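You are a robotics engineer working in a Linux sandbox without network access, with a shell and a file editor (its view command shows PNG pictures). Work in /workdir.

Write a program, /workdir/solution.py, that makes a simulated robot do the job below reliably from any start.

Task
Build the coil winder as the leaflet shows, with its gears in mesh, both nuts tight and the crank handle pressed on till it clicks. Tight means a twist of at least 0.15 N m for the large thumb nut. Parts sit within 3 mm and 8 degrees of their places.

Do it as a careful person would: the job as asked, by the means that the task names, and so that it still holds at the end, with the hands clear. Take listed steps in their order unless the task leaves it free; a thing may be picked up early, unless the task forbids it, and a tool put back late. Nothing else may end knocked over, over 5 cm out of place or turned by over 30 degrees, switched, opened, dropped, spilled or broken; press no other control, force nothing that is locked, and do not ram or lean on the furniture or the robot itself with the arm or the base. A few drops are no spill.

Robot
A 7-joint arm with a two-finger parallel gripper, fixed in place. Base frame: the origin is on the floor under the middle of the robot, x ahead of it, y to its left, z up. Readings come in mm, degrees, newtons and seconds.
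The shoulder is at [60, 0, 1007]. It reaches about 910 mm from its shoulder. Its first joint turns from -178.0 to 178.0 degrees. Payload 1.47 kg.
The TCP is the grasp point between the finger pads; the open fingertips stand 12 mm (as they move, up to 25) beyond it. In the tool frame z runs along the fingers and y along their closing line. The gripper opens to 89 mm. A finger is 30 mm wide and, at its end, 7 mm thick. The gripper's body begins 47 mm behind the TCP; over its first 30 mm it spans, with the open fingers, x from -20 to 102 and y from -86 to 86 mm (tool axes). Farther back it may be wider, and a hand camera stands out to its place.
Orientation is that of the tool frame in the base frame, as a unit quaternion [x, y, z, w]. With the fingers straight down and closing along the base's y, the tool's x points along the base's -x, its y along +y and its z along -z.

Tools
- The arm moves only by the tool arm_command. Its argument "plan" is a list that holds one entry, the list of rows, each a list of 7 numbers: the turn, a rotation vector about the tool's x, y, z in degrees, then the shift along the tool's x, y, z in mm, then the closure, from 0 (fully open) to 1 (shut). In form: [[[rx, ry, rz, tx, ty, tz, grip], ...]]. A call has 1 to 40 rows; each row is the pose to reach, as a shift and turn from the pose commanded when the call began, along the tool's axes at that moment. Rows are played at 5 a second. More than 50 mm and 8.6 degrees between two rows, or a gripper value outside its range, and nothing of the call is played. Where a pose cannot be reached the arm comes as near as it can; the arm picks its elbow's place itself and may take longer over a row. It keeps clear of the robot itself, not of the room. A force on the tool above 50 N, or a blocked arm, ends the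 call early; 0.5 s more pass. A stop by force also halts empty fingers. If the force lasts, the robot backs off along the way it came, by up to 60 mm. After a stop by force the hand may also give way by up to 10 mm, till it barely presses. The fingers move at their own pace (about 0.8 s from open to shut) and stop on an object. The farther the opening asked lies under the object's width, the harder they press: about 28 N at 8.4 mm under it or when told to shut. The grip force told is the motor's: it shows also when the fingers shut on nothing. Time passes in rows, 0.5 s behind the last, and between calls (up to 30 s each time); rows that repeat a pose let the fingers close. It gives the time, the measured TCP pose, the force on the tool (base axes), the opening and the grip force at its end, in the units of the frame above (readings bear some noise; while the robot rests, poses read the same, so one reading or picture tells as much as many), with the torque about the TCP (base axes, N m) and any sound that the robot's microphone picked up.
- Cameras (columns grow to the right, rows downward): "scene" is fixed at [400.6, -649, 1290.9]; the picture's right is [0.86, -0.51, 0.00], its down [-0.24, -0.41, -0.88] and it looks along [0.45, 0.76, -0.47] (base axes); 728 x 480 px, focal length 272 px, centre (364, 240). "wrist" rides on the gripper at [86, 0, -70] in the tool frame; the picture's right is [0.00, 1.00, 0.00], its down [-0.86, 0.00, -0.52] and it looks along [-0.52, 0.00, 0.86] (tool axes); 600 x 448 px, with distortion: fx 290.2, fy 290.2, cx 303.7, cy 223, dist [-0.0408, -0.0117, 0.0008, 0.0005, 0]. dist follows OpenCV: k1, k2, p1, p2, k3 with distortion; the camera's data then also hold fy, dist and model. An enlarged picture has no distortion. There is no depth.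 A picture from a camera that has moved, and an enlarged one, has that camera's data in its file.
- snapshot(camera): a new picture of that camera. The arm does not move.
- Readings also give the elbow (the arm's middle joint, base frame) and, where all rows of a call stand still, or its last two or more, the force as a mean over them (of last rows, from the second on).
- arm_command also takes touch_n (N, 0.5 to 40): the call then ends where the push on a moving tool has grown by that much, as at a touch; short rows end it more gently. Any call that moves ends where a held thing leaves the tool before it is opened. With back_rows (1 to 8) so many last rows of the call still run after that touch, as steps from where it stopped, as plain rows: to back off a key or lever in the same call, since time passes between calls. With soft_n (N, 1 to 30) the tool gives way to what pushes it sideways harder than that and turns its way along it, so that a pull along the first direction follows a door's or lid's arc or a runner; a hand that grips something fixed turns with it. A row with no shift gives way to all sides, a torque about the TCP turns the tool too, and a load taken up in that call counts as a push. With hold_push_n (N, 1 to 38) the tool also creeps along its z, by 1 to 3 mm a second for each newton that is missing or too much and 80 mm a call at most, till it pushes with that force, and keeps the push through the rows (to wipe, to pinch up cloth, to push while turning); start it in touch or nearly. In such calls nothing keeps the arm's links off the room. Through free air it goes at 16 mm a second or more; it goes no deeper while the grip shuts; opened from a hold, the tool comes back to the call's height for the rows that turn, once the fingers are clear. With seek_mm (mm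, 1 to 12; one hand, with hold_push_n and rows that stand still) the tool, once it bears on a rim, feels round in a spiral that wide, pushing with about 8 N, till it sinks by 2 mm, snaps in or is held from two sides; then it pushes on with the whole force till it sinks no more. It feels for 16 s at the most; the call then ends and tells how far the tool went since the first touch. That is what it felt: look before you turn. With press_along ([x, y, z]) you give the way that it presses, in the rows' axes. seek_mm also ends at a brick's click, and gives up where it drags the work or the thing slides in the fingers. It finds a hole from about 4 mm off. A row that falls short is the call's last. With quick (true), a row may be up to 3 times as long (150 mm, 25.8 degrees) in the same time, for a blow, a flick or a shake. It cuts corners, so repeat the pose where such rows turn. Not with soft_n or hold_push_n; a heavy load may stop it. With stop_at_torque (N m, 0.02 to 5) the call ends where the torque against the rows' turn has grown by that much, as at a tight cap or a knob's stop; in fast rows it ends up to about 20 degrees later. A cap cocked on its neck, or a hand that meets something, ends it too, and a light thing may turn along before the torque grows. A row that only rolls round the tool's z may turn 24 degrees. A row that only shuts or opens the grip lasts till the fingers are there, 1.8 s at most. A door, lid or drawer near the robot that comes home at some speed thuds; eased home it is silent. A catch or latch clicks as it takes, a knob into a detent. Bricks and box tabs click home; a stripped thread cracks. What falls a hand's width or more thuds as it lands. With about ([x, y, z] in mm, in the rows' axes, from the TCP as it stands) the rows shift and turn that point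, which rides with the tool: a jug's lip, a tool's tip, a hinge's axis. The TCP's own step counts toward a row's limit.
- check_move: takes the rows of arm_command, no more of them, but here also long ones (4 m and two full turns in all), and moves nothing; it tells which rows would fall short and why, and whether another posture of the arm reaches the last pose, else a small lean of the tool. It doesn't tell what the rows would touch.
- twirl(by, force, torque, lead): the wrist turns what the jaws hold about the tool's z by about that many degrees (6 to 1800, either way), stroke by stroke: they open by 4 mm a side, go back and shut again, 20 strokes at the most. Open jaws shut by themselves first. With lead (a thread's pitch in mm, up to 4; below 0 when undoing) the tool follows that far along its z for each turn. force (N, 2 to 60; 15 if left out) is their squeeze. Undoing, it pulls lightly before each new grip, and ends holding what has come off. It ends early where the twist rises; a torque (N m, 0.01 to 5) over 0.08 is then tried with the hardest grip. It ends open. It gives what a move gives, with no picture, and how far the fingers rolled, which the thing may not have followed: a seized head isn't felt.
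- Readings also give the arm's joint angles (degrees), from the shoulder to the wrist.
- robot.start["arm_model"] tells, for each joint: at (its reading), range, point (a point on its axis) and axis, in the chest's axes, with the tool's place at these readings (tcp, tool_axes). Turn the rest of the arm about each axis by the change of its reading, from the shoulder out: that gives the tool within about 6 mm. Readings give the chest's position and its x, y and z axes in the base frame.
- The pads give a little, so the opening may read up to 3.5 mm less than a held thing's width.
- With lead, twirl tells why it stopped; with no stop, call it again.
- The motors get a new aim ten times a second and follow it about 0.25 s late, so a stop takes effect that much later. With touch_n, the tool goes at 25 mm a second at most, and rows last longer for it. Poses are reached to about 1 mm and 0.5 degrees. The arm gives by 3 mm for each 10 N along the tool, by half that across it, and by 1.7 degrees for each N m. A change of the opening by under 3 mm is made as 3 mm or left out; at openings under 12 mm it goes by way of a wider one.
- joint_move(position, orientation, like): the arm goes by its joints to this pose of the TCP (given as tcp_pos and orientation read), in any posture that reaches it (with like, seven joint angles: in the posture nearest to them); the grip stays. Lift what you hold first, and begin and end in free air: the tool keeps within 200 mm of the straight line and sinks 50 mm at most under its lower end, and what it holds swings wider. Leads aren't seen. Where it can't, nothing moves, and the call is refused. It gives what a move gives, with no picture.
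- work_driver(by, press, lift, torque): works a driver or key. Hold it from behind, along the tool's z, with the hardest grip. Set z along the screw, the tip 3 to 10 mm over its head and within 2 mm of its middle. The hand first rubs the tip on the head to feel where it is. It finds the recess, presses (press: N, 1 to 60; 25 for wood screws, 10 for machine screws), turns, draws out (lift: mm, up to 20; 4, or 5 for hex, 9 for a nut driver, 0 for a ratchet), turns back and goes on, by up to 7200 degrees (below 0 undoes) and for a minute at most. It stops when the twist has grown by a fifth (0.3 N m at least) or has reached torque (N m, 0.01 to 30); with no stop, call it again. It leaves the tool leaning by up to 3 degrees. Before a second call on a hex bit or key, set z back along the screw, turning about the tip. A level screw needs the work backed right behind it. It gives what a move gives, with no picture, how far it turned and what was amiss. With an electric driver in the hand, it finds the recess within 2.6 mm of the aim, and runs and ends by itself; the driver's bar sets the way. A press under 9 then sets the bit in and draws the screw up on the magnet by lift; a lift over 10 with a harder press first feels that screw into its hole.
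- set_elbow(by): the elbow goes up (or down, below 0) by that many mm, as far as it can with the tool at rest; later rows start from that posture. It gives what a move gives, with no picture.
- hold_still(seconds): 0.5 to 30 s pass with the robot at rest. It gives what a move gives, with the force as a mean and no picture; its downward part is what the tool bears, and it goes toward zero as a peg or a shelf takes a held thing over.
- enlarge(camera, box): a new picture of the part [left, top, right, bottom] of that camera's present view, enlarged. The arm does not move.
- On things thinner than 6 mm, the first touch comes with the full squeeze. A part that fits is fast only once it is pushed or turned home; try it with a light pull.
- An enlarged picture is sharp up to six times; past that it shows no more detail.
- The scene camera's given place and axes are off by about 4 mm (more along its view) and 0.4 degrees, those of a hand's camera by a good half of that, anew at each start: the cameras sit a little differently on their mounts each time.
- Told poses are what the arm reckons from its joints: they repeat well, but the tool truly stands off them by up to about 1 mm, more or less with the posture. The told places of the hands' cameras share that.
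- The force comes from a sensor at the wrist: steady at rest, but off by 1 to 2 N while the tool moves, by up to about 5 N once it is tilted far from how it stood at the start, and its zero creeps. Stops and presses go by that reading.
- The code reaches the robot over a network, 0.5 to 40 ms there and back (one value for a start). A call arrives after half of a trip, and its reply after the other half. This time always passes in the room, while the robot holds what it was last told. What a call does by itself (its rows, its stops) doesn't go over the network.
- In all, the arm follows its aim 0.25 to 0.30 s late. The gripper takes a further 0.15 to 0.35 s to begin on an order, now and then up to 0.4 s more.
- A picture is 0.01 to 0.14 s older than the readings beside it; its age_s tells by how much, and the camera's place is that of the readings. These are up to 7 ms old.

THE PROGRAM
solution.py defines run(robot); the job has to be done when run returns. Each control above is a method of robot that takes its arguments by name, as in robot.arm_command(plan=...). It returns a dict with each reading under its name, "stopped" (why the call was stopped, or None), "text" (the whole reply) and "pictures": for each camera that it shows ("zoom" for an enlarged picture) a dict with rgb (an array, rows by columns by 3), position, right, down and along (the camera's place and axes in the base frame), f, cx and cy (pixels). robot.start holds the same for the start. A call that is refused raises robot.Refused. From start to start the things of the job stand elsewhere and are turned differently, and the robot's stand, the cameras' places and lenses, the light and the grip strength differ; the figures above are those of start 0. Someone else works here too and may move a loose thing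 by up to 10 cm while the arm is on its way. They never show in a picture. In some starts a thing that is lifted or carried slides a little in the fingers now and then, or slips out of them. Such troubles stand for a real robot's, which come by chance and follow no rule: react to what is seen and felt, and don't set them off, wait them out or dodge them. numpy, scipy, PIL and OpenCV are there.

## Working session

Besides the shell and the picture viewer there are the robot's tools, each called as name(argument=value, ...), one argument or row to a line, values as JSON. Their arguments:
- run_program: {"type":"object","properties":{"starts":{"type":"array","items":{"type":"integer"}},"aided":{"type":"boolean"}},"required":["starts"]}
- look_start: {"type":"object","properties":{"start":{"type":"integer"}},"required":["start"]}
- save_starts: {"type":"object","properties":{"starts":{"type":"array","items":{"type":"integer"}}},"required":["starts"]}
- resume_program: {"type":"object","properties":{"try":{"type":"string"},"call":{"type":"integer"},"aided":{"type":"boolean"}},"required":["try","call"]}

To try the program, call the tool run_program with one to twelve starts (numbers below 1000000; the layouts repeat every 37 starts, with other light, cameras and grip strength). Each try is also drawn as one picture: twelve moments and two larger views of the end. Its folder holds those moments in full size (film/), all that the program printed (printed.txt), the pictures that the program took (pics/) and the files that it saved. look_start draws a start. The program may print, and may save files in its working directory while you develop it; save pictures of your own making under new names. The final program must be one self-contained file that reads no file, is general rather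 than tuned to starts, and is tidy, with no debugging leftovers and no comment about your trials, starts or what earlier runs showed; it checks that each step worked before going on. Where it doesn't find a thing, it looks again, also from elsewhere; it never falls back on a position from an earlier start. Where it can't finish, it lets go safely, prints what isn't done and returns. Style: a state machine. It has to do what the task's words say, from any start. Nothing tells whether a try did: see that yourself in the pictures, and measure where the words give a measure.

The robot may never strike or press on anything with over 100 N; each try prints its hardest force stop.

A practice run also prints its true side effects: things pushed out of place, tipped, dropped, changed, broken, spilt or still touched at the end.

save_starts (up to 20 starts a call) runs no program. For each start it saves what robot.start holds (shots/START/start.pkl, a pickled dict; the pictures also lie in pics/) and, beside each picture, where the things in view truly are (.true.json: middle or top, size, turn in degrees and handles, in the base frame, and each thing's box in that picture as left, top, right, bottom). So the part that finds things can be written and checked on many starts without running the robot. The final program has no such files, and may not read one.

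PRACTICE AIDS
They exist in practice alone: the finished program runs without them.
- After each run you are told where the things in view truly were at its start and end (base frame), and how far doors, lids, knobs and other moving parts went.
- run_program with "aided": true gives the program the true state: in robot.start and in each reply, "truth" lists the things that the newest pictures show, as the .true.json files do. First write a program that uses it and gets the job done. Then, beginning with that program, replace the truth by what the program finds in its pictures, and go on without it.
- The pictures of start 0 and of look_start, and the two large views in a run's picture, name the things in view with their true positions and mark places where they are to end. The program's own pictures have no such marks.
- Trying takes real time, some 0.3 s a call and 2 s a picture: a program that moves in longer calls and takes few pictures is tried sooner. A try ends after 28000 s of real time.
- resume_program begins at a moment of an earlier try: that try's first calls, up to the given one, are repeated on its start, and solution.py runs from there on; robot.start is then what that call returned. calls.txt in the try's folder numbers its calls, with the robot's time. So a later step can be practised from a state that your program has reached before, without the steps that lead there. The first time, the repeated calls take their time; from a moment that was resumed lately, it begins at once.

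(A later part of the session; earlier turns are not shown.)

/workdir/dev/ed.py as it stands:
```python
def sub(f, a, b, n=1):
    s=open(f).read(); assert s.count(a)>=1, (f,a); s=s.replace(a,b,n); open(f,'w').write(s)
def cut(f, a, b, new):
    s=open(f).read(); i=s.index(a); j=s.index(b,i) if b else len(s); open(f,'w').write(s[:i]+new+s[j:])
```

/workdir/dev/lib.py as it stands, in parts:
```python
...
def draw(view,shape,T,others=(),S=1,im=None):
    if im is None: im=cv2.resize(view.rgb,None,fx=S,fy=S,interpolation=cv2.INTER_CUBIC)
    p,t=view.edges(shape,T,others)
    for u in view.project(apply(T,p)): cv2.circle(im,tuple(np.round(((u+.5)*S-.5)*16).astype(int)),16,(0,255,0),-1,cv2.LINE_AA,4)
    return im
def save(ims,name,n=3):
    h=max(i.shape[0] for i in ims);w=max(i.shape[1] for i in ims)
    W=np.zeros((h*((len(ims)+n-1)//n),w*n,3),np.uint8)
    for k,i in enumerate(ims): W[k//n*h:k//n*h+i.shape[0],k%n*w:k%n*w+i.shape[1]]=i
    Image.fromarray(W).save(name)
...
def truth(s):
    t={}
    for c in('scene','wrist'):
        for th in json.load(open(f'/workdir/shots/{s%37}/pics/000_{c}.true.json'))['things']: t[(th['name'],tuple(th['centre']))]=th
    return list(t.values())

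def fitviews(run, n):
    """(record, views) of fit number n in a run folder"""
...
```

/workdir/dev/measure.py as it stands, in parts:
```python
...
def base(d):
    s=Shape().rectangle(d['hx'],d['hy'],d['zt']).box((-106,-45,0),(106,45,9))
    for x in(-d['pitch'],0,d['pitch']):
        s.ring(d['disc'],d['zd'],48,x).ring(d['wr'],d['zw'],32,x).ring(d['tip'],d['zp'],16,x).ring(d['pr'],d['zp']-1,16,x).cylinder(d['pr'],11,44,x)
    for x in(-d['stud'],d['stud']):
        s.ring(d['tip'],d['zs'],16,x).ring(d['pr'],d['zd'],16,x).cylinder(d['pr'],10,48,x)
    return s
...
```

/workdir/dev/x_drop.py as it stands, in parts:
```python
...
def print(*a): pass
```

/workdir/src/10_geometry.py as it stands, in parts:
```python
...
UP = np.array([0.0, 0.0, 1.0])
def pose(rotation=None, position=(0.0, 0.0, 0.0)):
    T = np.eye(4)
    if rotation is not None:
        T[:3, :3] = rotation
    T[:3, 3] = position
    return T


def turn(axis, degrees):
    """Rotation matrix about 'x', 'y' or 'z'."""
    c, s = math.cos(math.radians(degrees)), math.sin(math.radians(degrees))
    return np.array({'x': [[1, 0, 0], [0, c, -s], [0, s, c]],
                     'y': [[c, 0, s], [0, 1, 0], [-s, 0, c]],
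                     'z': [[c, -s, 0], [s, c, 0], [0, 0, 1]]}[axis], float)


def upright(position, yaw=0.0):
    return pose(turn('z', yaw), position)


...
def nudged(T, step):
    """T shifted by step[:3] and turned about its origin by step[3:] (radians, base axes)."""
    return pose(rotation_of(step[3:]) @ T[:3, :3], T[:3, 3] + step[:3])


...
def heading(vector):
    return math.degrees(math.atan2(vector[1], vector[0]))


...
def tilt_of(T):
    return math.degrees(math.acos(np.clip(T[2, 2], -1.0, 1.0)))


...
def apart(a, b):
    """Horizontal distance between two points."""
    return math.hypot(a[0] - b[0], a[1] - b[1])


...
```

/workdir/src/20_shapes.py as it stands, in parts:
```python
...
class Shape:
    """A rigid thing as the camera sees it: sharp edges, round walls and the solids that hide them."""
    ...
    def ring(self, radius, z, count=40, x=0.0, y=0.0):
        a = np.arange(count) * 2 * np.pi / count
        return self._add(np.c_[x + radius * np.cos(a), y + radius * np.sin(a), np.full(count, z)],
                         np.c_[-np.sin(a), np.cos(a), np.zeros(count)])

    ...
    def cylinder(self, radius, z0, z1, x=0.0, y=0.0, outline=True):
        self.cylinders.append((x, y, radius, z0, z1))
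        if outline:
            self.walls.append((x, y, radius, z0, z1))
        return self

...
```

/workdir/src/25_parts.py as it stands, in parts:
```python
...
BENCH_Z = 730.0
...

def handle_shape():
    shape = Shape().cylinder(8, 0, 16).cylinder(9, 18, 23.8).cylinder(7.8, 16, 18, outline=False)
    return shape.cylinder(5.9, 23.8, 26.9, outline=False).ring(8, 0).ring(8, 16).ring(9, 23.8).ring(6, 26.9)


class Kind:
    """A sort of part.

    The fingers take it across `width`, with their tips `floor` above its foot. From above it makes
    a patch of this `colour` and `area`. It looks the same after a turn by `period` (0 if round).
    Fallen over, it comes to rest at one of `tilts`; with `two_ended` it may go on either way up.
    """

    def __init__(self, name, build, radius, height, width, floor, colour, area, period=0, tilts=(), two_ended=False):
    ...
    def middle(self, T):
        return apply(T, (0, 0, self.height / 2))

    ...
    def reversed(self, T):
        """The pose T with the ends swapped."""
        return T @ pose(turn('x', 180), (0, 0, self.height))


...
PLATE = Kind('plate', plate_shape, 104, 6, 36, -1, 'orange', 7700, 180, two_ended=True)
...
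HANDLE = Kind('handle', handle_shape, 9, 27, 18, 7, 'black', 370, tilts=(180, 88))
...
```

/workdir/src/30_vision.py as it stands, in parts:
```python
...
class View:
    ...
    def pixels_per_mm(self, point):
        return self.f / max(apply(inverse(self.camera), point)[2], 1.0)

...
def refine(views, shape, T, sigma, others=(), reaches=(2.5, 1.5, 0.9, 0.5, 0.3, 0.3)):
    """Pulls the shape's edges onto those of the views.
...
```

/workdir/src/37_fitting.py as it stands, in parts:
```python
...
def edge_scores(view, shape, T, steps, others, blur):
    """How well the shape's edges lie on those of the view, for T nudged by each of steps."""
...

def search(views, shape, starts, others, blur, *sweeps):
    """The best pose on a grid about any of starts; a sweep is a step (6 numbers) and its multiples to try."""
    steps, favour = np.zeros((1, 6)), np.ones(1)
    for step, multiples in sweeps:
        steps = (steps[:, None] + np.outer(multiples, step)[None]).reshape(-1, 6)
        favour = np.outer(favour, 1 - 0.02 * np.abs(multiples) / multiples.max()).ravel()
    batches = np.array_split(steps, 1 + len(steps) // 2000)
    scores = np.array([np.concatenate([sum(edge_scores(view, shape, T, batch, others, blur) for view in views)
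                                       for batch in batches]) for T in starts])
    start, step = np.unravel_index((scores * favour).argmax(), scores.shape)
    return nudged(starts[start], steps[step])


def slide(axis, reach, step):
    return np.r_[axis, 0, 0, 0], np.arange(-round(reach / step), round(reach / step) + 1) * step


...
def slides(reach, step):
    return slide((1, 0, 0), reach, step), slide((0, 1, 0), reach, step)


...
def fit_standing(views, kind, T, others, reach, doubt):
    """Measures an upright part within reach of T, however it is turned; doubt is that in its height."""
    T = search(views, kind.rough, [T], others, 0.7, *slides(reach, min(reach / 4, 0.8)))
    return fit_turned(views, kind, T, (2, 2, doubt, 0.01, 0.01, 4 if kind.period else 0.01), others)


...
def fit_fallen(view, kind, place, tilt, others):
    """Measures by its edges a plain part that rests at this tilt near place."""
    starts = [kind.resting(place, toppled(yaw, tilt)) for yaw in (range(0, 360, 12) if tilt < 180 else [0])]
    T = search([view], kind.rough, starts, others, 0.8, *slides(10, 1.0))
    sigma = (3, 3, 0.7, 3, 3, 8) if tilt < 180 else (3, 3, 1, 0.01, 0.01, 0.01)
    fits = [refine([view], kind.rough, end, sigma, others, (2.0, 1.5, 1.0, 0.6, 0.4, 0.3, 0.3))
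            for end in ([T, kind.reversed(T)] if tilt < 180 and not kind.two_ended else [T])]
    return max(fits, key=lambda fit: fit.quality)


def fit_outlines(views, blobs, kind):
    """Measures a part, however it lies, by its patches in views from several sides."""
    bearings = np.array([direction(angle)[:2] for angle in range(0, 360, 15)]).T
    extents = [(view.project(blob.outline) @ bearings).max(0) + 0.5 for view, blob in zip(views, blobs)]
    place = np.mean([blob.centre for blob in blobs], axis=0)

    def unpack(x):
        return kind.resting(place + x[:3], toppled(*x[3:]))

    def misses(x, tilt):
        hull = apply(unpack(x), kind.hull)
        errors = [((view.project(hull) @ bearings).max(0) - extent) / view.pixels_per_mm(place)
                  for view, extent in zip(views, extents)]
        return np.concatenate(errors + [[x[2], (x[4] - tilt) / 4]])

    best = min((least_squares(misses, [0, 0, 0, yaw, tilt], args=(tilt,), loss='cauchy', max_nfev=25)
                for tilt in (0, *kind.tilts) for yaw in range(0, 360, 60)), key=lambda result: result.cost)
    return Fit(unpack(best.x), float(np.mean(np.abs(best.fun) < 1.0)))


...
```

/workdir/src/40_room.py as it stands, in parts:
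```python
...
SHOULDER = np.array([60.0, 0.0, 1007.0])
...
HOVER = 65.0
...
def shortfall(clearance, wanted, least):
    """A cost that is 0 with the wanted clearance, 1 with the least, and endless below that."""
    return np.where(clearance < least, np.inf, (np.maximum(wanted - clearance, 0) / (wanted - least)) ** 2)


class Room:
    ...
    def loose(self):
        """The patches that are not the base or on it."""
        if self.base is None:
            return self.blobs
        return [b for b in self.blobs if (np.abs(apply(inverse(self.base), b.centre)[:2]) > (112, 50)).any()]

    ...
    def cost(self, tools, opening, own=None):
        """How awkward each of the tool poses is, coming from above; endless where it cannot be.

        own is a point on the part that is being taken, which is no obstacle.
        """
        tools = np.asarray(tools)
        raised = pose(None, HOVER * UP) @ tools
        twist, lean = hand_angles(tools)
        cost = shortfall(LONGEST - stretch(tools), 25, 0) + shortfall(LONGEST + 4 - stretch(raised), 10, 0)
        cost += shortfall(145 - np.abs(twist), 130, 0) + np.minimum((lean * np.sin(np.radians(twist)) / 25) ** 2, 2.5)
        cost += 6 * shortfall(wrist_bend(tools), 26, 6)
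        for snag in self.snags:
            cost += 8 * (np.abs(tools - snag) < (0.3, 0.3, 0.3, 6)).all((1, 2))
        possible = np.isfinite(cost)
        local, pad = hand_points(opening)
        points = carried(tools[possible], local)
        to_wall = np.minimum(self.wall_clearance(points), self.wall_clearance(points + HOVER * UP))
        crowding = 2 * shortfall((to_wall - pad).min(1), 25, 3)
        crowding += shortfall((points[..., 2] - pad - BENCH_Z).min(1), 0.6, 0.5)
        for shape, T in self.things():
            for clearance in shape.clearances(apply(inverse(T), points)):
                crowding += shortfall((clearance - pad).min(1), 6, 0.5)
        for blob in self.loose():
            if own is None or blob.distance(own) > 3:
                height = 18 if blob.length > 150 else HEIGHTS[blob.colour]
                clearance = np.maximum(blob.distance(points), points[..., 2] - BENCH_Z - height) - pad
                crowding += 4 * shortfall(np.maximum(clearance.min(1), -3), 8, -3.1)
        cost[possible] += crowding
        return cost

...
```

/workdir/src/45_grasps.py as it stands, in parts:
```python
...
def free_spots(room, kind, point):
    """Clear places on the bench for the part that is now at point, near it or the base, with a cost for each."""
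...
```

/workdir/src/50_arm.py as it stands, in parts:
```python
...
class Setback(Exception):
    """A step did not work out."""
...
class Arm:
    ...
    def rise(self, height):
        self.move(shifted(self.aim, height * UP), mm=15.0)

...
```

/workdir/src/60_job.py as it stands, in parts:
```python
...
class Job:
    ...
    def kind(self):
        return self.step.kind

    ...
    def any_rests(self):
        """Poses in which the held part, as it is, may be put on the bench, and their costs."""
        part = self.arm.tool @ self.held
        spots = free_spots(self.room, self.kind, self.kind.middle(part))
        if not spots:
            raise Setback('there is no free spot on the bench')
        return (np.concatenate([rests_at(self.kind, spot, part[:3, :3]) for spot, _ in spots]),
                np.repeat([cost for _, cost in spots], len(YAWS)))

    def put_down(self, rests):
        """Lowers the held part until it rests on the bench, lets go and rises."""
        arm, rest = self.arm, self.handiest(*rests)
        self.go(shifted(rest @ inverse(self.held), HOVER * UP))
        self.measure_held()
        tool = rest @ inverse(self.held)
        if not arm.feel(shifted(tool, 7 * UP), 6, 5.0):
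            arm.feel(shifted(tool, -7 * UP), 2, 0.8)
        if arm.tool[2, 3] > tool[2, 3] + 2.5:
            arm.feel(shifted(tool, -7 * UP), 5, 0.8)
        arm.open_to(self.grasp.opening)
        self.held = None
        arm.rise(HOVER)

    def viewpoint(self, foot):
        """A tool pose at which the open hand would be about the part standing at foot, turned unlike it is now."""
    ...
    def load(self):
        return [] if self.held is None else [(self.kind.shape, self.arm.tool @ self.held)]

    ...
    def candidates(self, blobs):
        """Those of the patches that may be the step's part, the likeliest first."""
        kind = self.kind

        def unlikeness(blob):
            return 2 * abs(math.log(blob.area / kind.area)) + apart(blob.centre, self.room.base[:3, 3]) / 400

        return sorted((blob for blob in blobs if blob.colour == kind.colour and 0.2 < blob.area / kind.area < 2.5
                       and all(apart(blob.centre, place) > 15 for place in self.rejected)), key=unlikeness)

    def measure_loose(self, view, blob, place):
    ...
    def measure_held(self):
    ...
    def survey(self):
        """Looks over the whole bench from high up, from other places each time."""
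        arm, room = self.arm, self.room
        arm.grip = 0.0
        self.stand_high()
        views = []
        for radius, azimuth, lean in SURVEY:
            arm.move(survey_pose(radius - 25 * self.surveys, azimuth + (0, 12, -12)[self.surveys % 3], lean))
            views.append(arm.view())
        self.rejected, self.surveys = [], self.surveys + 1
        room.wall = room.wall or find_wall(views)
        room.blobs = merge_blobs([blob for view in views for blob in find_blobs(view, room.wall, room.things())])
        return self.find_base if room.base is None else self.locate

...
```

```bash
cd /workdir && cat dev/lib.py dev/x_dev.py dev/x_drop.py dev/ed.py dev/build.sh dev/log.sh; ls runs/027_start49 | tail -30; grep -n "597\|59[0-9]\." runs/027_start49/log.txt | tail -12
```

```text
import glob,pickle,json,sys,re
for f in sorted(glob.glob('/workdir/src/*.py')): exec(compile(open(f).read(),f,'exec'))
from PIL import Image
np.set_printoptions(precision=2,suppress=True,linewidth=160)
def draw(view,shape,T,others=(),S=1,im=None):
    if im is None: im=cv2.resize(view.rgb,None,fx=S,fy=S,interpolation=cv2.INTER_CUBIC)
    p,t=view.edges(shape,T,others)
    for u in view.project(apply(T,p)): cv2.circle(im,tuple(np.round(((u+.5)*S-.5)*16).astype(int)),16,(0,255,0),-1,cv2.LINE_AA,4)
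    return im
def save(ims,name,n=3):
    h=max(i.shape[0] for i in ims);w=max(i.shape[1] for i in ims)
    W=np.zeros((h*((len(ims)+n-1)//n),w*n,3),np.uint8)
    for k,i in enumerate(ims): W[k//n*h:k//n*h+i.shape[0],k%n*w:k%n*w+i.shape[1]]=i
    Image.fromarray(W).save(name)
def loadpic(path):
    d=json.load(open(path[:-4]+'.json')); d={k:(np.array(v) if isinstance(v,list) else v) for k,v in d.items()}
    d['rgb']=np.array(Image.open(path).convert('RGB')); return d
def truth(s):
    t={}
    for c in('scene','wrist'):
        for th in json.load(open(f'/workdir/shots/{s%37}/pics/000_{c}.true.json'))['things']: t[(th['name'],tuple(th['centre']))]=th
    return list(t.values())

def fitviews(run, n):
    """(record, views) of fit number n in a run folder"""
    rec = pickle.load(open(f'/workdir/runs/{run}/fits.pkl', 'rb'))[n]; out = []
    for v in rec['views']:
        for j in sorted(glob.glob(f'/workdir/runs/{run}/pics/*.json')):
            d = json.load(open(j))
            if 'f' in d and abs(d['f'] - v['f']) < .2 and abs(d['cx'] - .5 - v['cx']) < .2 and np.abs(np.array(d['position']) - v['told'][:3, 3]).max() < .06:
                w = View(loadpic(j[:-5] + '.png'), np.eye(4), v['opening']); w.camera = v['camera']; out.append(w); break
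    return rec, out

_x = open('/workdir/dev/x_dev.py').read()
exec(_x[_x.index('KINDS = ['):_x.index('RESUME = None')])
def loadstate(run, call=None, state=None):
    """the job's attributes at a call (or at the last entry into a state)"""
    S = pickle.load(open(f'/workdir/runs/{run}/states.pkl', 'rb'))
    if call is None: call = max(k for k, v in S.items() if state in (None, v['state']))
    job = Job.__new__(Job); job.__dict__.update(unpack(S[call]['job'])); job.room.__dict__.setdefault('snags', []); job.correction = unpack(S[call]['correction']); return job
def say(*a): pass
import pickle, base64, os, time, traceback
from PIL import Image
np.set_printoptions(precision=2, suppress=True, linewidth=200)
class Counted:
    def __init__(s, robot): s._r = robot; s.n = 0; s.start = robot.start; s.Refused = robot.Refused; s.t = 0
    def __getattr__(s, name):
        f = getattr(s._r, name)
        def g(**k):
            s.n += 1; r = f(**k); s.t = r.get('time_s', s.t); s.last = r; watch(r, s.n)
            if name not in ('snapshot', 'enlarge'): LOG.write(f"  #{s.n} {name.replace('arm_command', '')} {({a: b for a, b in k.items() if a not in ('plan', 'press_along', 'position', 'orientation', 'like')})} rows={len(k['plan'][0]) if 'plan' in k else ''} t={r.get('time_s')} p={r.get('tcp_pos')} F={r.get('force')} M={r.get('wrist_torque')} w={r.get('gripper_width')} q={[round(a) for a in r.get('joint angles', [])]} {(r.get('stopped') or '')[:90]}\n")
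            if name not in ('arm_command', 'snapshot', 'enlarge') or r.get('stopped') or any(w in r.get('text', '') for w in ('heard',)): LOG.write(f'    TEXT [{r.get("heard")}] ' + ' | '.join(l for l in r['text'].split('\n') if not l.startswith(('time_s', 'tcp_pos', 'orient', 'force', 'wrist_t', 'gripper_w', 'joint', 'elbow', 'chest', 'stopped in'))) + '\n')
            return r
        return g
FITS = {}; LOG = None; JOB = None; SEEN = [0]
def say(*a):
    LOG.write(' '.join(str(x) for x in a) + '\n'); LOG.flush()
_refine = refine
def refine(views, shape, T, sigma, others=(), reaches=(2.5, 1.5, 0.9, 0.5, 0.3, 0.3)):
    fit = _refine(views, shape, T, sigma, others, reaches)
    import sys
    SEEN[0] += 1; who = sys._getframe(1).f_code.co_name
    d = difference(fit.T, T); d[3:] *= 57.3
    say(f' fit{SEEN[0]:03d} {who} q={fit.quality:.2f} n={sum(len(m[1]) for m in fit.matches)} d={d} at={fit.T[:3, 3]} yaw={yaw_of(fit.T):.1f} tilt={tilt_of(fit.T):.1f}')
    FITS[SEEN[0]] = dict(who=who, T=fit.T, prior=T, q=fit.quality, sigma=sigma, step=STEPS.index(JOB.step) if JOB.step else None, views=[dict(f=v.f, cx=v.cx, told=v.told, camera=v.camera, opening=v.opening) for v in views])
    ims = []
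    for v in views:
        im = v.rgb.copy(); p, t = v.edges(shape, fit.T, others)
        for u in v.project(apply(fit.T, p)): cv2.circle(im, tuple(np.round(u * 16).astype(int)), 16, (0, 255, 0), -1, cv2.LINE_AA, 4)
        ims.append(im)
    h = max(i.shape[0] for i in ims)
    Image.fromarray(np.concatenate([np.pad(i, ((0, h - i.shape[0]), (0, 0), (0, 0))) for i in ims], 1)).save(f'fit{SEEN[0]:03d}_{who}.jpg', quality=88)
    return fit
KINDS = [ORANGE, TEAL, YELLOW, RISER, PILLAR, PLATE, NUT, WHEEL, BOBBIN, HANDLE]
def pack(o):
    if isinstance(o, Step): return ('@step', STEPS.index(o))
    if isinstance(o, Kind): return ('@kind', KINDS.index(o))
    if isinstance(o, View): return None
    if isinstance(o, np.ndarray): return ('@np', o.tolist())
    if isinstance(o, np.generic): return o.item()
    if isinstance(o, dict): return ('@dict', [(pack(k), pack(v)) for k, v in o.items()])
    if isinstance(o, (list, tuple, set)): return ('@' + type(o).__name__, [pack(x) for x in o])
    if type(o).__name__ in ('Room', 'Wall', 'Blob', 'Grasp'): return ('@obj', type(o).__name__, pack(o.__dict__))
    return o
def unpack(o):
    if not isinstance(o, tuple): return o
    k = o[0]
    if k == '@step': return STEPS[o[1]]
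    if k == '@kind': return KINDS[o[1]]
    if k == '@np': return np.array(o[1])
    if k == '@dict': return {unpack(a): unpack(b) for a, b in o[1]}
    if k == '@obj':
        x = globals()[o[1]].__new__(globals()[o[1]]); x.__dict__.update(unpack(o[2])); return x
    return {'@list': list, '@tuple': tuple, '@set': set}[k](unpack(x) for x in o[1])
RESUME = None; STOP = None
def begin(robot):
    global LOG, JOB
    LOG = open('log.txt', 'w'); r = Counted(robot); job = JOB = Job(r); state = job.survey
    if RESUME:
        s = pickle.loads(base64.b64decode(RESUME))
        job.__dict__.update(unpack(s['job'])); job.arm.correction = unpack(s['correction']); job.arm.grip = s['grip']; r.n = s['n']
        state = getattr(job, s['state'])
    return r, job, state
STATES = {}
TRUE = {}
def watch(rep, n):
    for x in rep.get('truth') or []:
        if not any(w in x['name'] for w in ('winder base', 'crank gear', 'double gear', 'spindle gear', 'purple riser', 'walnut', 'white pillar', 'red hand', 'blue bobbin', 'large thumb', 'crank handle')): continue
        L = TRUE.setdefault(x['name'], []); k = (np.array(x['centre']), x['tilt'])
        if not any(np.linalg.norm(k[0] - a) < 3 and abs(k[1] - b) < 4 for a, b in L):
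            L.append(k)
            if 'tcp_pos' in rep and (np.linalg.norm(k[0] - rep['tcp_pos']) > 45 or rep['gripper_force'] < 3):
                if n > 20: LOG.write(f"  TRUTH {x['name']} {x['centre']} yaw {x['yaw']} tilt {x['tilt']}\n")
def mark(r, job, state):
    say(f'== call {r.n} t={r.t} {state.__name__} {job.step.name if job.step else ""}')
    STATES[r.n] = dict(job=pack({k: v for k, v in job.__dict__.items() if k not in ('arm', 'robot')}), correction=pack(job.arm.correction), grip=job.arm.grip, n=r.n, state=state.__name__)
def finish():
    pickle.dump(STATES, open('states.pkl', 'wb')); pickle.dump(FITS, open('fits.pkl', 'wb')); LOG.close()
def run(robot):
    r, job, state = begin(robot)
    try:
        while state and not (STOP and STOP(job, state)):
            mark(r, job, state); state = job.advance(state) if hasattr(job, 'advance') else state()
    except Exception as e:
        say(traceback.format_exc()); print('EXC', repr(e), 'call', r.n, job.step.name if job.step else '')
    finish()
import random
_seats = Room.seats
def seats(self, step):
    fake = step.mate is not None and step.mate not in self.fitted
    if fake: self.fitted[step.mate] = np.eye(4)
    r = _seats(self, step)
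    if fake: del self.fitted[step.mate]
    return r
Room.seats = seats
NAMES = {ORANGE: 'crank gear', TEAL: 'double gear', YELLOW: 'spindle gear', RISER: 'riser', PILLAR: 'pillar', PLATE: 'top plate', NUT: 'thumb nut', WHEEL: 'hand wheel', BOBBIN: 'bobbin', HANDLE: 'crank handle'}
def true_part(job, near):
    c = [x for x in job.robot.last.get('truth') or [] if NAMES[job.kind] in x['name']]
    x = min(c, key=lambda x: apart(x['centre'], near), default=None)
    return x and (x['centre'], x['yaw'], x['tilt'])
ORDER = [0, 2, 3, 9, 7, 10, 1, 4, 11, 6]; ROUNDS = 2; OVER_BASE = 0.0
class Tester(Job):
    def next_step(self):
        if not hasattr(self, 'todo'):
            self.rng = random.Random(int(self.room.base[0, 3] * 1000)); self.todo = ORDER * ROUNDS
        if not self.todo: return self.retire
        self.begin(STEPS[self.todo.pop(0)]); self.dropped = 0; self.first = None
        return self.locate
    def pick(self):
        if self.dropped:
            t = true_part(self, self.kind.middle(self.part))
            say('PART', self.kind.name, self.kind.middle(self.part), round(heading(self.part[:3, 2])), round(tilt_of(self.part)), 'true', t)
            self.first = self.first or []; self.first.append(round(tilt_of(self.part)))
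        return Job.pick(self)
    def aim(self):
        arm, room, rng = self.arm, self.room, self.rng
        if self.dropped:
            say('RESULT ok', self.kind.name, self.first, 'setbacks', self.setbacks, 'secs', round(self.robot.t - self.dropped))
            self.put_down(self.any_rests()); self.glance()
            return self.next_step
        spots = free_spots(room, self.kind, arm.tool[:3, 3])
        spot = rng.choice(spots)[0]
        if rng.random() < OVER_BASE: spot = apply(room.base, (rng.uniform(-90, 90), rng.uniform(-45, 45), 0))
        lean = 0 if self.kind is PLATE else rng.choice((0, 20, 40, 55, -25))
        tool = room.cleared(hand_at(spot + 60 * UP, rng.uniform(-60, 60), lean), self.outline(), room.ceiling() - 10)
        if wrist_bend(tool) < 10: tool = room.cleared(hand_at(spot + 60 * UP, 0, -25), self.outline(), room.ceiling() - 10)
        self.go(tool)
        arm.grip = 1 - (self.grasp.opening) / FULL_OPENING
        d = direction(heading(room.wall.normal) + rng.choice((-90, 90)))
        arm.play([shifted(tool, d * k) for k in (0, 0, 8, 20, 32, 40, 40)])
        self.held = None; self.dropped = self.robot.t; self.picks = 0; self.drop_at = spot
        say('DROPPED', self.kind.name, spot)
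        raise Setback('.')
    def give_up(self):
        say('RESULT FAILED', self.kind.name, self.first, 'setbacks', self.setbacks, 'dropped', self.dropped, true_part(self, getattr(self, 'drop_at', (0, 0))))
        self.todo = [k for k in self.todo if STEPS[k].kind is not self.kind]
        if self.held is not None: self.put_down(self.any_rests())
        return self.next_step
Job_ = Job
def begin(robot):
    global LOG, JOB
    LOG = open('log.txt', 'w'); r = Counted(robot); job = JOB = Tester(r)
    return r, job, job.survey
def mark(r, job, state): 
    say(f'== call {r.n} t={r.t} {state.__name__} {job.step.name}')
    STATES[r.n] = dict(job=pack({k: v for k, v in job.__dict__.items() if k not in ('arm', 'robot', 'rng')}), correction=pack(job.arm.correction), grip=job.arm.grip, n=r.n, state=state.__name__)
def print(*a): pass
def sub(f, a, b, n=1):
    s=open(f).read(); assert s.count(a)>=1, (f,a); s=s.replace(a,b,n); open(f,'w').write(s)
def cut(f, a, b, new):
    s=open(f).read(); i=s.index(a); j=s.index(b,i) if b else len(s); open(f,'w').write(s[:i]+new+s[j:])
#!/bin/bash
# build.sh [extra.py ...]: concatenates src into solution.py (extras are appended and may override run)
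cd /workdir
python3 - "$@" <<'P'
import sys,glob
fs=sorted(glob.glob('src/*.py'))+sys.argv[1:]
parts=[open(f).read().strip('\n') for f in fs]
open('solution.py','w').write('\n\n\n'.join(parts)+'\n')
P
python3 -m py_compile solution.py && wc -l solution.py
#!/bin/bash
# log.sh RUN [from-pattern]: compact log
f=/workdir/runs/$1/log.txt
sed -n "/${2:-.}/,\$p" $f | grep -v '^  #.*{} rows.*\] $\|quick\|TEXT gripper_force: [0-9.]*$' | sed 's/stopped in row/SIR/; s/the commanded pos.*//; s/ M=\[[^]]*\]//; s/ n=[0-9]*//; s/  */ /g' | cut -c1-${W:-170}
fit177_fit_fallen.jpg
fit178_fit_fallen.jpg
fit179_fit_turned.jpg
fit180_fit_fallen.jpg
fit181_fit_fallen.jpg
fit182_fit_fallen.jpg
fit183_fit_turned.jpg
fit184_fit_fallen.jpg
fit185_fit_fallen.jpg
fit186_fit_fallen.jpg
fit187_fit_turned.jpg
fit188_fit_fallen.jpg
fit189_fit_fallen.jpg
fit190_fit_fallen.jpg
fit191_fit_turned.jpg
fit192_fit_fallen.jpg
fit193_fit_fallen.jpg
fit194_fit_fallen.jpg
fit195_fit_plate.jpg
fit196_fit_plate.jpg
fit197_fit_plate.jpg
fit198_fit_plate.jpg
fit199_pick.jpg
fit200_fit_held.jpg
fits.pkl
log.txt
pics
printed.txt
solution.py
states.pkl
773: fit163 fit_turned q=0.19 n=157 d=[ 0.13  0.15 -0.03 -0.   -0.   -0.  ] at=[597.02 -98.75 729.97] yaw=-0.0 tilt=0.0
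774: fit164 fit_fallen q=0.36 n=138 d=[-0.42  1.41 -0.43  0.   -0.   -0.  ] at=[ 597.27 -101.3   756.47] yaw=180.0 tilt=180.0
776: fit166 fit_fallen q=0.17 n=168 d=[-0.26  0.67  0.08 -0.58 -0.2   1.14] at=[592.26 -85.21 739.39] yaw=108.7 tilt=91.4
797:  #589  {} rows=10 t=1110.9 p=[207.9, 591.9, 1044.3] F=[0.6, -1.4, -1.0] M=[0.24, 0.08, 0.03] w=88.8 q=[36, 14, 45, 98, -13, 53, 9] 
802:  #597  {} rows=17 t=1127.6 p=[537.1, -249.4, 827.0] F=[0.3, -0.5, -1.0] M=[0.07, 0.05, -0.01] w=32.0 q=[-20, 23, -8, 111, 4, 46, 50] 
806: fit172 fit_fallen q=0.30 n=138 d=[-0.1  -0.04  0.52  0.    0.    0.  ] at=[ 590.23 -236.36  757.42] yaw=-180.0 tilt=180.0
808: fit174 fit_fallen q=0.19 n=168 d=[ 0.53  0.18 -0.02 -0.07  0.04 -1.11] at=[ 597.6  -223.45  739.29] yaw=58.9 tilt=91.9
822:  #608  {} rows=19 t=1145.1 p=[591.5, -286.8, 827.1] F=[0.3, -0.7, -1.2] M=[0.1, 0.06, -0.02] w=32.0 q=[-23, 34, -7, 93, 5, 53, 49] 
823: fit183 fit_turned q=0.31 n=158 d=[ 0.12  0.21 -0.47 -0.    0.    0.  ] at=[ 592.23 -281.04  729.53] yaw=0.0 tilt=0.0
824: fit184 fit_fallen q=0.45 n=138 d=[ 0.38 -0.42  0.73  0.   -0.   -0.  ] at=[ 591.69 -281.08  757.63] yaw=180.0 tilt=180.0
842:  #619  {} rows=36 t=1164.7 p=[591.1, -173.2, 827.2] F=[0.5, -0.6, -1.3] M=[0.09, 0.07, -0.01] w=32.0 q=[-24, 26, 7, 106, -4, 48, -16] 
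847:RESULT FAILED handle None setbacks 1 dropped 859.3 ([596.0, -96.0, 743.0], 129.0, 180)
```

```bash
cd /workdir && cat > /tmp/t.py <<'E'
exec(open('/workdir/dev/lib.py').read())
rec, vs = fitviews('027_start49', 164)
v=vs[0]
g=(np.clip(v.rgb/255.,0,1)**0.5*255).astype(np.uint8)
im=draw(v,HANDLE.shape,rec['T'],im=g.copy())
save([g,im],'/tmp/a.png',2)
E
python3 /tmp/t.py
```

```text
(no output)
```

View /tmp/a.png

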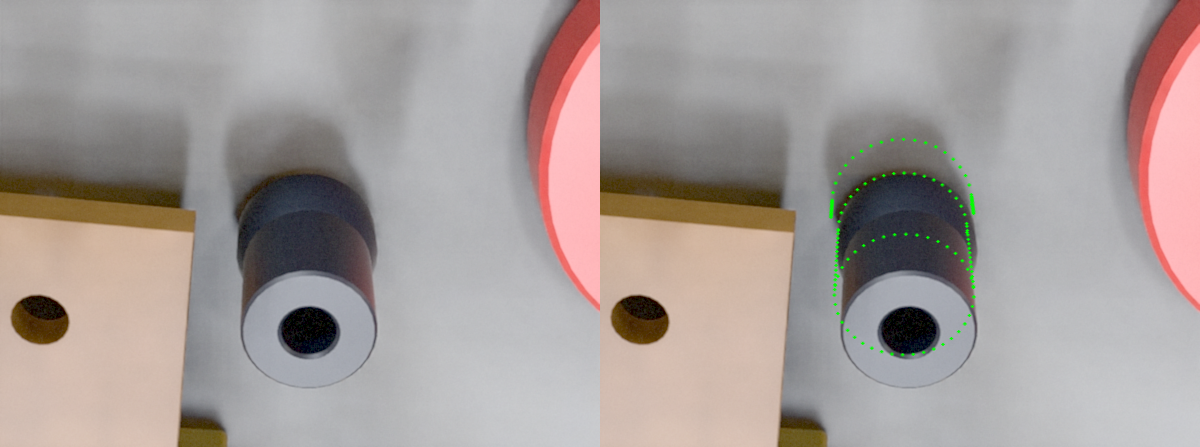

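```bash
cd /workdir && cat > /tmp/t.py <<'E'
exec(open('/workdir/dev/lib.py').read())
def hs(v):
    shape = Shape().cylinder(8, 0.3, 16).cylinder(9, 18, 23.8).cylinder(7.8, 16, 18, outline=False).cylinder(7.6,0,1,outline=False)
    shape=shape.cylinder(5.9, 23.8, 26.9, outline=False).ring(8, 0.3).ring(8, 16).ring(9, 23.8).ring(6, 26.9)
    if v>0: shape.ring(3.6,0,24)
    if v>1: shape.ring(7.6,0,24)
    return shape
old=HANDLE.shape
import random
tests=[('027_start49',164),('027_start49',172),('027_start49',184)]
for run in ['026_start0','026_start1','026_start2','026_start5','026_start17','027_start49','027_start45']:
    F=pickle.load(open(f'runs/{run}/fits.pkl','rb'))
    ks=[k for k,r in F.items() if r['who']=='fit_fallen' and r['step']==11 and r['q']>0.55]
    tests+=[(run,k) for k in ks[:2]]
for run,n in tests:
    rec, vs = fitviews(run, n)
    if not vs: continue
    place=HANDLE.middle(rec['T'])*(1,1,0)+BENCH_Z*UP
    out=[]
    for v in (-1,1,2):
        HANDLE.shape=HANDLE.rough=old if v<0 else hs(v)
        fits=[fit_standing(vs,HANDLE,upright(place),(),10,1.0)]+[fit_fallen(vs[0],HANDLE,place,t,()) for t in HANDLE.tilts]
        out.append([round(f.quality,2) for f in fits])
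    b=max(fits,key=lambda f:f.quality)
    print(run,n,out,HANDLE.middle(b.T),round(tilt_of(b.T)))
E
python3 /tmp/t.py
```

```text
027_start49 164 [[0.26, 0.37, 0.36], [0.22, 0.34, 0.31], [0.22, 0.32, 0.28]] [ 597.26 -101.23  743.04] 180
027_start49 172 [[0.34, 0.29, 0.28], [0.34, 0.28, 0.28], [0.34, 0.39, 0.27]] [ 590.82 -236.2   743.11] 180
027_start49 184 [[0.35, 0.22, 0.35], [0.3, 0.27, 0.44], [0.3, 0.42, 0.42]] [ 591.85 -285.44  739.4 ] 87
026_start0 177 [[0.22, 0.25, 0.74], [0.24, 0.26, 0.77], [0.24, 0.23, 0.8]] [495.66 167.77 739.09] 87
026_start0 184 [[0.22, 0.28, 0.86], [0.2, 0.27, 0.83], [0.2, 0.27, 0.83]] [406.77 368.02 738.76] 87
026_start1 192 [[0.17, 0.16, 0.76], [0.14, 0.28, 0.78], [0.14, 0.19, 0.8]] [702.55  49.99 738.72] 87
026_start2 177 [[0.2, 0.25, 0.75], [0.2, 0.24, 0.75], [0.2, 0.26, 0.78]] [499.62  -2.28 738.97] 87
026_start5 173 [[0.15, 0.21, 0.77], [0.14, 0.15, 0.73], [0.14, 0.14, 0.77]] [661.49  11.16 739.23] 87
026_start5 180 [[0.14, 0.32, 0.45], [0.16, 0.13, 0.64], [0.16, 0.2, 0.54]] [668.89  19.56 739.05] 88
026_start17 206 [[0.24, 0.16, 0.81], [0.17, 0.2, 0.8], [0.17, 0.22, 0.82]] [537.34  67.49 738.97] 87
027_start49 102 [[0.11, 0.36, 0.9], [0.11, 0.19, 0.88], [0.11, 0.23, 0.89]] [508.61 -55.89 738.8 ] 87
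027_start45 126 [[0.19, 0.25, 0.81], [0.23, 0.27, 0.85], [0.23, 0.24, 0.85]] [469.   183.32 738.98] 87
027_start45 131 [[0.29, 0.24, 0.75], [0.28, 0.23, 0.77], [0.28, 0.23, 0.83]] [441.41 112.56 739.01] 87
```

```bash
cd /workdir && cat > /tmp/t.py <<'E'
exec(open('/workdir/dev/lib.py').read())
shape = Shape().cylinder(8, 0.3, 16).cylinder(9, 18, 23.8).cylinder(7.8, 16, 18, outline=False).cylinder(7.6,0,1,outline=False)
shape=shape.cylinder(5.9, 23.8, 26.9, outline=False).ring(8, 0.3).ring(8, 16).ring(9, 23.8).ring(6, 26.9).ring(3.6,0,24).ring(7.6,0,24)
rec, vs = fitviews('027_start49',164)
v=vs[0]; print(v.eye, v.f, v.pixels_per_mm(rec['T'][:3,3]))
ims=[]
for z in (756.9,756):
    T=pose(turn('x',180),(596,-96,z))
    f=refine(vs,shape,T,(3,3,1,.01,.01,.01),(),(2,1.5,1,.6,.4,.3,.3)); print(f.quality,f.T[:3,3])
    g=(np.clip(v.rgb/255.,0,1)**0.5*255).astype(np.uint8)
    g=cv2.resize(g,None,fx=2,fy=2,interpolation=cv2.INTER_CUBIC)
    ims.append(draw(v,shape,f.T,S=2,im=g)[300:820,400:860])
    print(edge_scores(v,shape,f.T,np.zeros((1,6)),(),0.8),edge_scores(v,shape,rec['T'],np.zeros((1,6)),(),0.8))
save(ims,'/tmp/a.png',2)
E
python3 /tmp/t.py
```

```text
[ 613.76 -182.11  898.84] 1433.1 8.71244272176106
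0.9139784946236559 [595.88 -96.77 756.87]
[0.82] [0.82]
0.9301075268817204 [595.87 -96.7  756.75]
[0.82] [0.82]
```

```bash
cd /workdir && cat > /tmp/t.py <<'E'
exec(open('/workdir/dev/lib.py').read())
W=('crank gear', 'double gear', 'spindle gear', 'purple riser', 'walnut', 'white pillar', 'red hand', 'blue bobbin', 'large thumb', 'crank handle')
for s in range(20):
    T=truth(s); b=[t for t in T if 'winder base' in t['name']]
    if not b: continue
    P=[t for t in T if any(w in t['name'] for w in W)]
    c=np.array([t['centre'] for t in P])
    az=[heading(p-SHOULDER) for p in c]
    print(s,len(P),b[0]['centre'],round(max(apart(p,b[0]['centre']) for p in c)),round(max(apart(p,SHOULDER) for p in c)),round(min(apart(p,SHOULDER) for p in c)),round(min(az)),round(max(az)))
print(sorted({t['name'] for s in range(20) for t in truth(s)}))
E
python3 /tmp/t.py
```

```text
0 11 [541.0, 340.0, 755.0] 351 762 327 4 62
1 12 [510.0, 204.0, 755.0] 407 681 438 -5 74
2 12 [568.0, 217.0, 755.0] 434 765 361 -28 57
3 12 [689.0, 324.0, 755.0] 396 811 484 -6 44
4 12 [471.0, 269.0, 755.0] 334 741 281 -8 63
5 12 [580.0, 352.0, 755.0] 412 752 436 -2 68
6 12 [275.0, 387.0, 755.0] 442 679 402 4 90
7 11 [507.0, 275.0, 755.0] 392 719 349 -15 54
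8 12 [564.0, 415.0, 755.0] 404 813 395 2 59
9 12 [506.0, 324.0, 755.0] 404 685 339 0 73
10 12 [431.0, 348.0, 755.0] 383 642 397 9 87
11 12 [415.0, 447.0, 755.0] 490 702 447 3 77
12 12 [535.0, 256.0, 755.0] 392 816 333 -7 52
13 12 [628.0, 270.0, 755.0] 446 765 398 -19 52
14 12 [695.0, 281.0, 755.0] 379 841 412 -2 52
15 12 [547.0, 370.0, 755.0] 454 843 322 -10 62
16 12 [612.0, 288.0, 755.0] 422 815 369 -15 56
17 12 [547.0, 190.0, 755.0] 414 812 467 -4 50
18 12 [494.0, 397.0, 755.0] 383 726 474 7 73
19 12 [627.0, 260.0, 755.0] 387 745 368 -6 58
['black crank handle', 'blue bobbin', 'large thumb nut', 'nylon standoff', 'orange crank gear', 'plate rest', 'purple riser', 'red fuse', 'red hand wheel', 'teal double gear', 'turntable leaflet', 'walnut top plate', 'white pillar', 'winder base', 'winder leaflet', 'yellow spindle gear']
```

```bash
cd /workdir && cat > /tmp/e.py <<'E'
exec(open('/workdir/dev/ed.py').read())
cut('src/25_parts.py','def handle_shape():','class Kind:','''def handle_shape():
    shape = Shape().cylinder(8, 0.3, 16).cylinder(9, 18, 23.8).cylinder(7.8, 16, 18, outline=False)
    shape.cylinder(7.6, 0, 1, outline=False).cylinder(5.9, 23.8, 26.9, outline=False)
    return shape.ring(3.6, 0, 24).ring(7.6, 0, 24).ring(8, 0.3).ring(8, 16).ring(9, 23.8).ring(6, 26.9)


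''')
cut('src/37_fitting.py','def search(','def slide(','''def likeliest(views, shape, starts, others, blur, *sweeps):
    """Yields distinct poses on a grid about any of starts, the best first.

    A sweep is a step (6 numbers) and its multiples to try.
    """
    steps, favour = np.zeros((1, 6)), np.ones(1)
    for step, multiples in sweeps:
        steps = (steps[:, None] + np.outer(multiples, step)[None]).reshape(-1, 6)
        favour = np.outer(favour, 1 - 0.02 * np.abs(multiples) / multiples.max()).ravel()
    batches = np.array_split(steps, 1 + len(steps) // 2000)
    scores = favour * [np.concatenate([sum(edge_scores(view, shape, T, batch, others, blur) for view in views)
                                       for batch in batches]) for T in starts]
    while True:
        start, step = np.unravel_index(scores.argmax(), scores.shape)
        yield nudged(starts[start], steps[step])
        scores[:, np.linalg.norm(steps[:, :3] - steps[step, :3], axis=1) < 2.5] = 0


def search(*arguments):
    return next(likeliest(*arguments))


''')
cut('src/37_fitting.py',"    T = search([view], kind.rough, starts, others, 0.8, *slides(10, 1.0))","def fit_outlines",'''    starts = list(itertools.islice(likeliest([view], kind.rough, starts, others, 0.8, *slides(10, 1.0)), 3))
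    if tilt < 180 and not kind.two_ended:
        starts += [kind.reversed(T) for T in starts]
    sigma = (3, 3, 0.7, 3, 3, 8) if tilt < 180 else (3, 3, 1, 0.01, 0.01, 0.01)
    fits = [refine([view], kind.rough, T, sigma, others, (2.0, 1.5, 1.0, 0.6, 0.4, 0.3, 0.3)) for T in starts]
    return max(fits, key=lambda fit: fit.quality)


''')
sub('src/60_job.py','''        return sorted((blob for blob in blobs if blob.colour == kind.colour and 0.2 < blob.area / kind.area < 2.5
                       and all(apart(blob.centre, place) > 15 for place in self.rejected)), key=unlikeness)
''','''        def possible(blob):
            near = apart(blob.centre, self.room.base[:3, 3]) < 600 and apart(blob.centre, SHOULDER) < 900
            new = all(apart(blob.centre, place) > 15 for place in self.rejected)
            return near and new and blob.colour == kind.colour and 0.2 < blob.area / kind.area < 2.5

        return sorted(filter(possible, blobs), key=unlikeness)
''')
sub('src/60_job.py','''        self.rejected, self.surveys = [], self.surveys + 1
''','''        self.rejected, self.surveys = [] if self.surveys else self.rejected, self.surveys + 1
''')
sub('src/60_job.py','''        arm.rise(HOVER)
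        self.measure_held()
        return self.aim if''','''        self.rejected += [blob.centre for blob in self.candidates(room.loose())]
        arm.rise(HOVER)
        self.measure_held()
        return self.aim if''')
sub('src/40_room.py','''                crowding += 4 * shortfall(np.maximum(clearance.min(1), -3), 8, -3.1)
''','''                crowding += 4 * (np.maximum(8 - clearance.min(1), 0) / 10) ** 3
''')
sub('src/60_job.py','''        spots = free_spots(self.room, self.kind, self.kind.middle(part))
        if not spots:
            raise Setback('there is no free spot on the bench')
''','''        spots = [] if self.kind is PLATE else free_spots(self.room, self.kind, self.kind.middle(part))
        if not spots:
            return np.array([self.part]), np.zeros(1)
''')
E
python3 /tmp/e.py && cat > /tmp/t.py <<'E'
exec(open('/workdir/dev/lib.py').read())
import time
tests=[('027_start49',164),('027_start49',172),('027_start49',184),('026_start5',180),('026_start0',177)]
for run,n in tests:
    rec, vs = fitviews(run, n)
    place=HANDLE.middle(rec['T'])*(1,1,0)+BENCH_Z*UP
    t=time.time()
    fits=[fit_standing(vs,HANDLE,upright(place),(),10,1.0)]+[fit_fallen(vs[0],HANDLE,place,t,()) for t in HANDLE.tilts]
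    b=max(fits,key=lambda f:f.quality)
    print(run,n,[round(f.quality,2) for f in fits],HANDLE.middle(b.T),round(tilt_of(b.T)),time.time()-t)
E
python3 /tmp/t.py
```

```text
027_start49 164 [0.22, 0.92, 0.34] [595.88 -96.78 743.39] 180 0.6149196624755859
027_start49 172 [0.34, 0.41, 0.29] [ 593.52 -235.37  743.88] 180 0.6417357921600342
027_start49 184 [0.3, 0.42, 0.42] [ 591.85 -285.44  739.4 ] 87 0.621453046798706
026_start5 180 [0.16, 0.2, 0.76] [668.68  19.8  739.05] 86 0.5983452796936035
026_start0 177 [0.24, 0.24, 0.8] [495.66 167.77 739.09] 87 0.6208038330078125
```

```bash
cd /workdir && dev/build.sh dev/x_dev.py
```

```text
2059 solution.py
```

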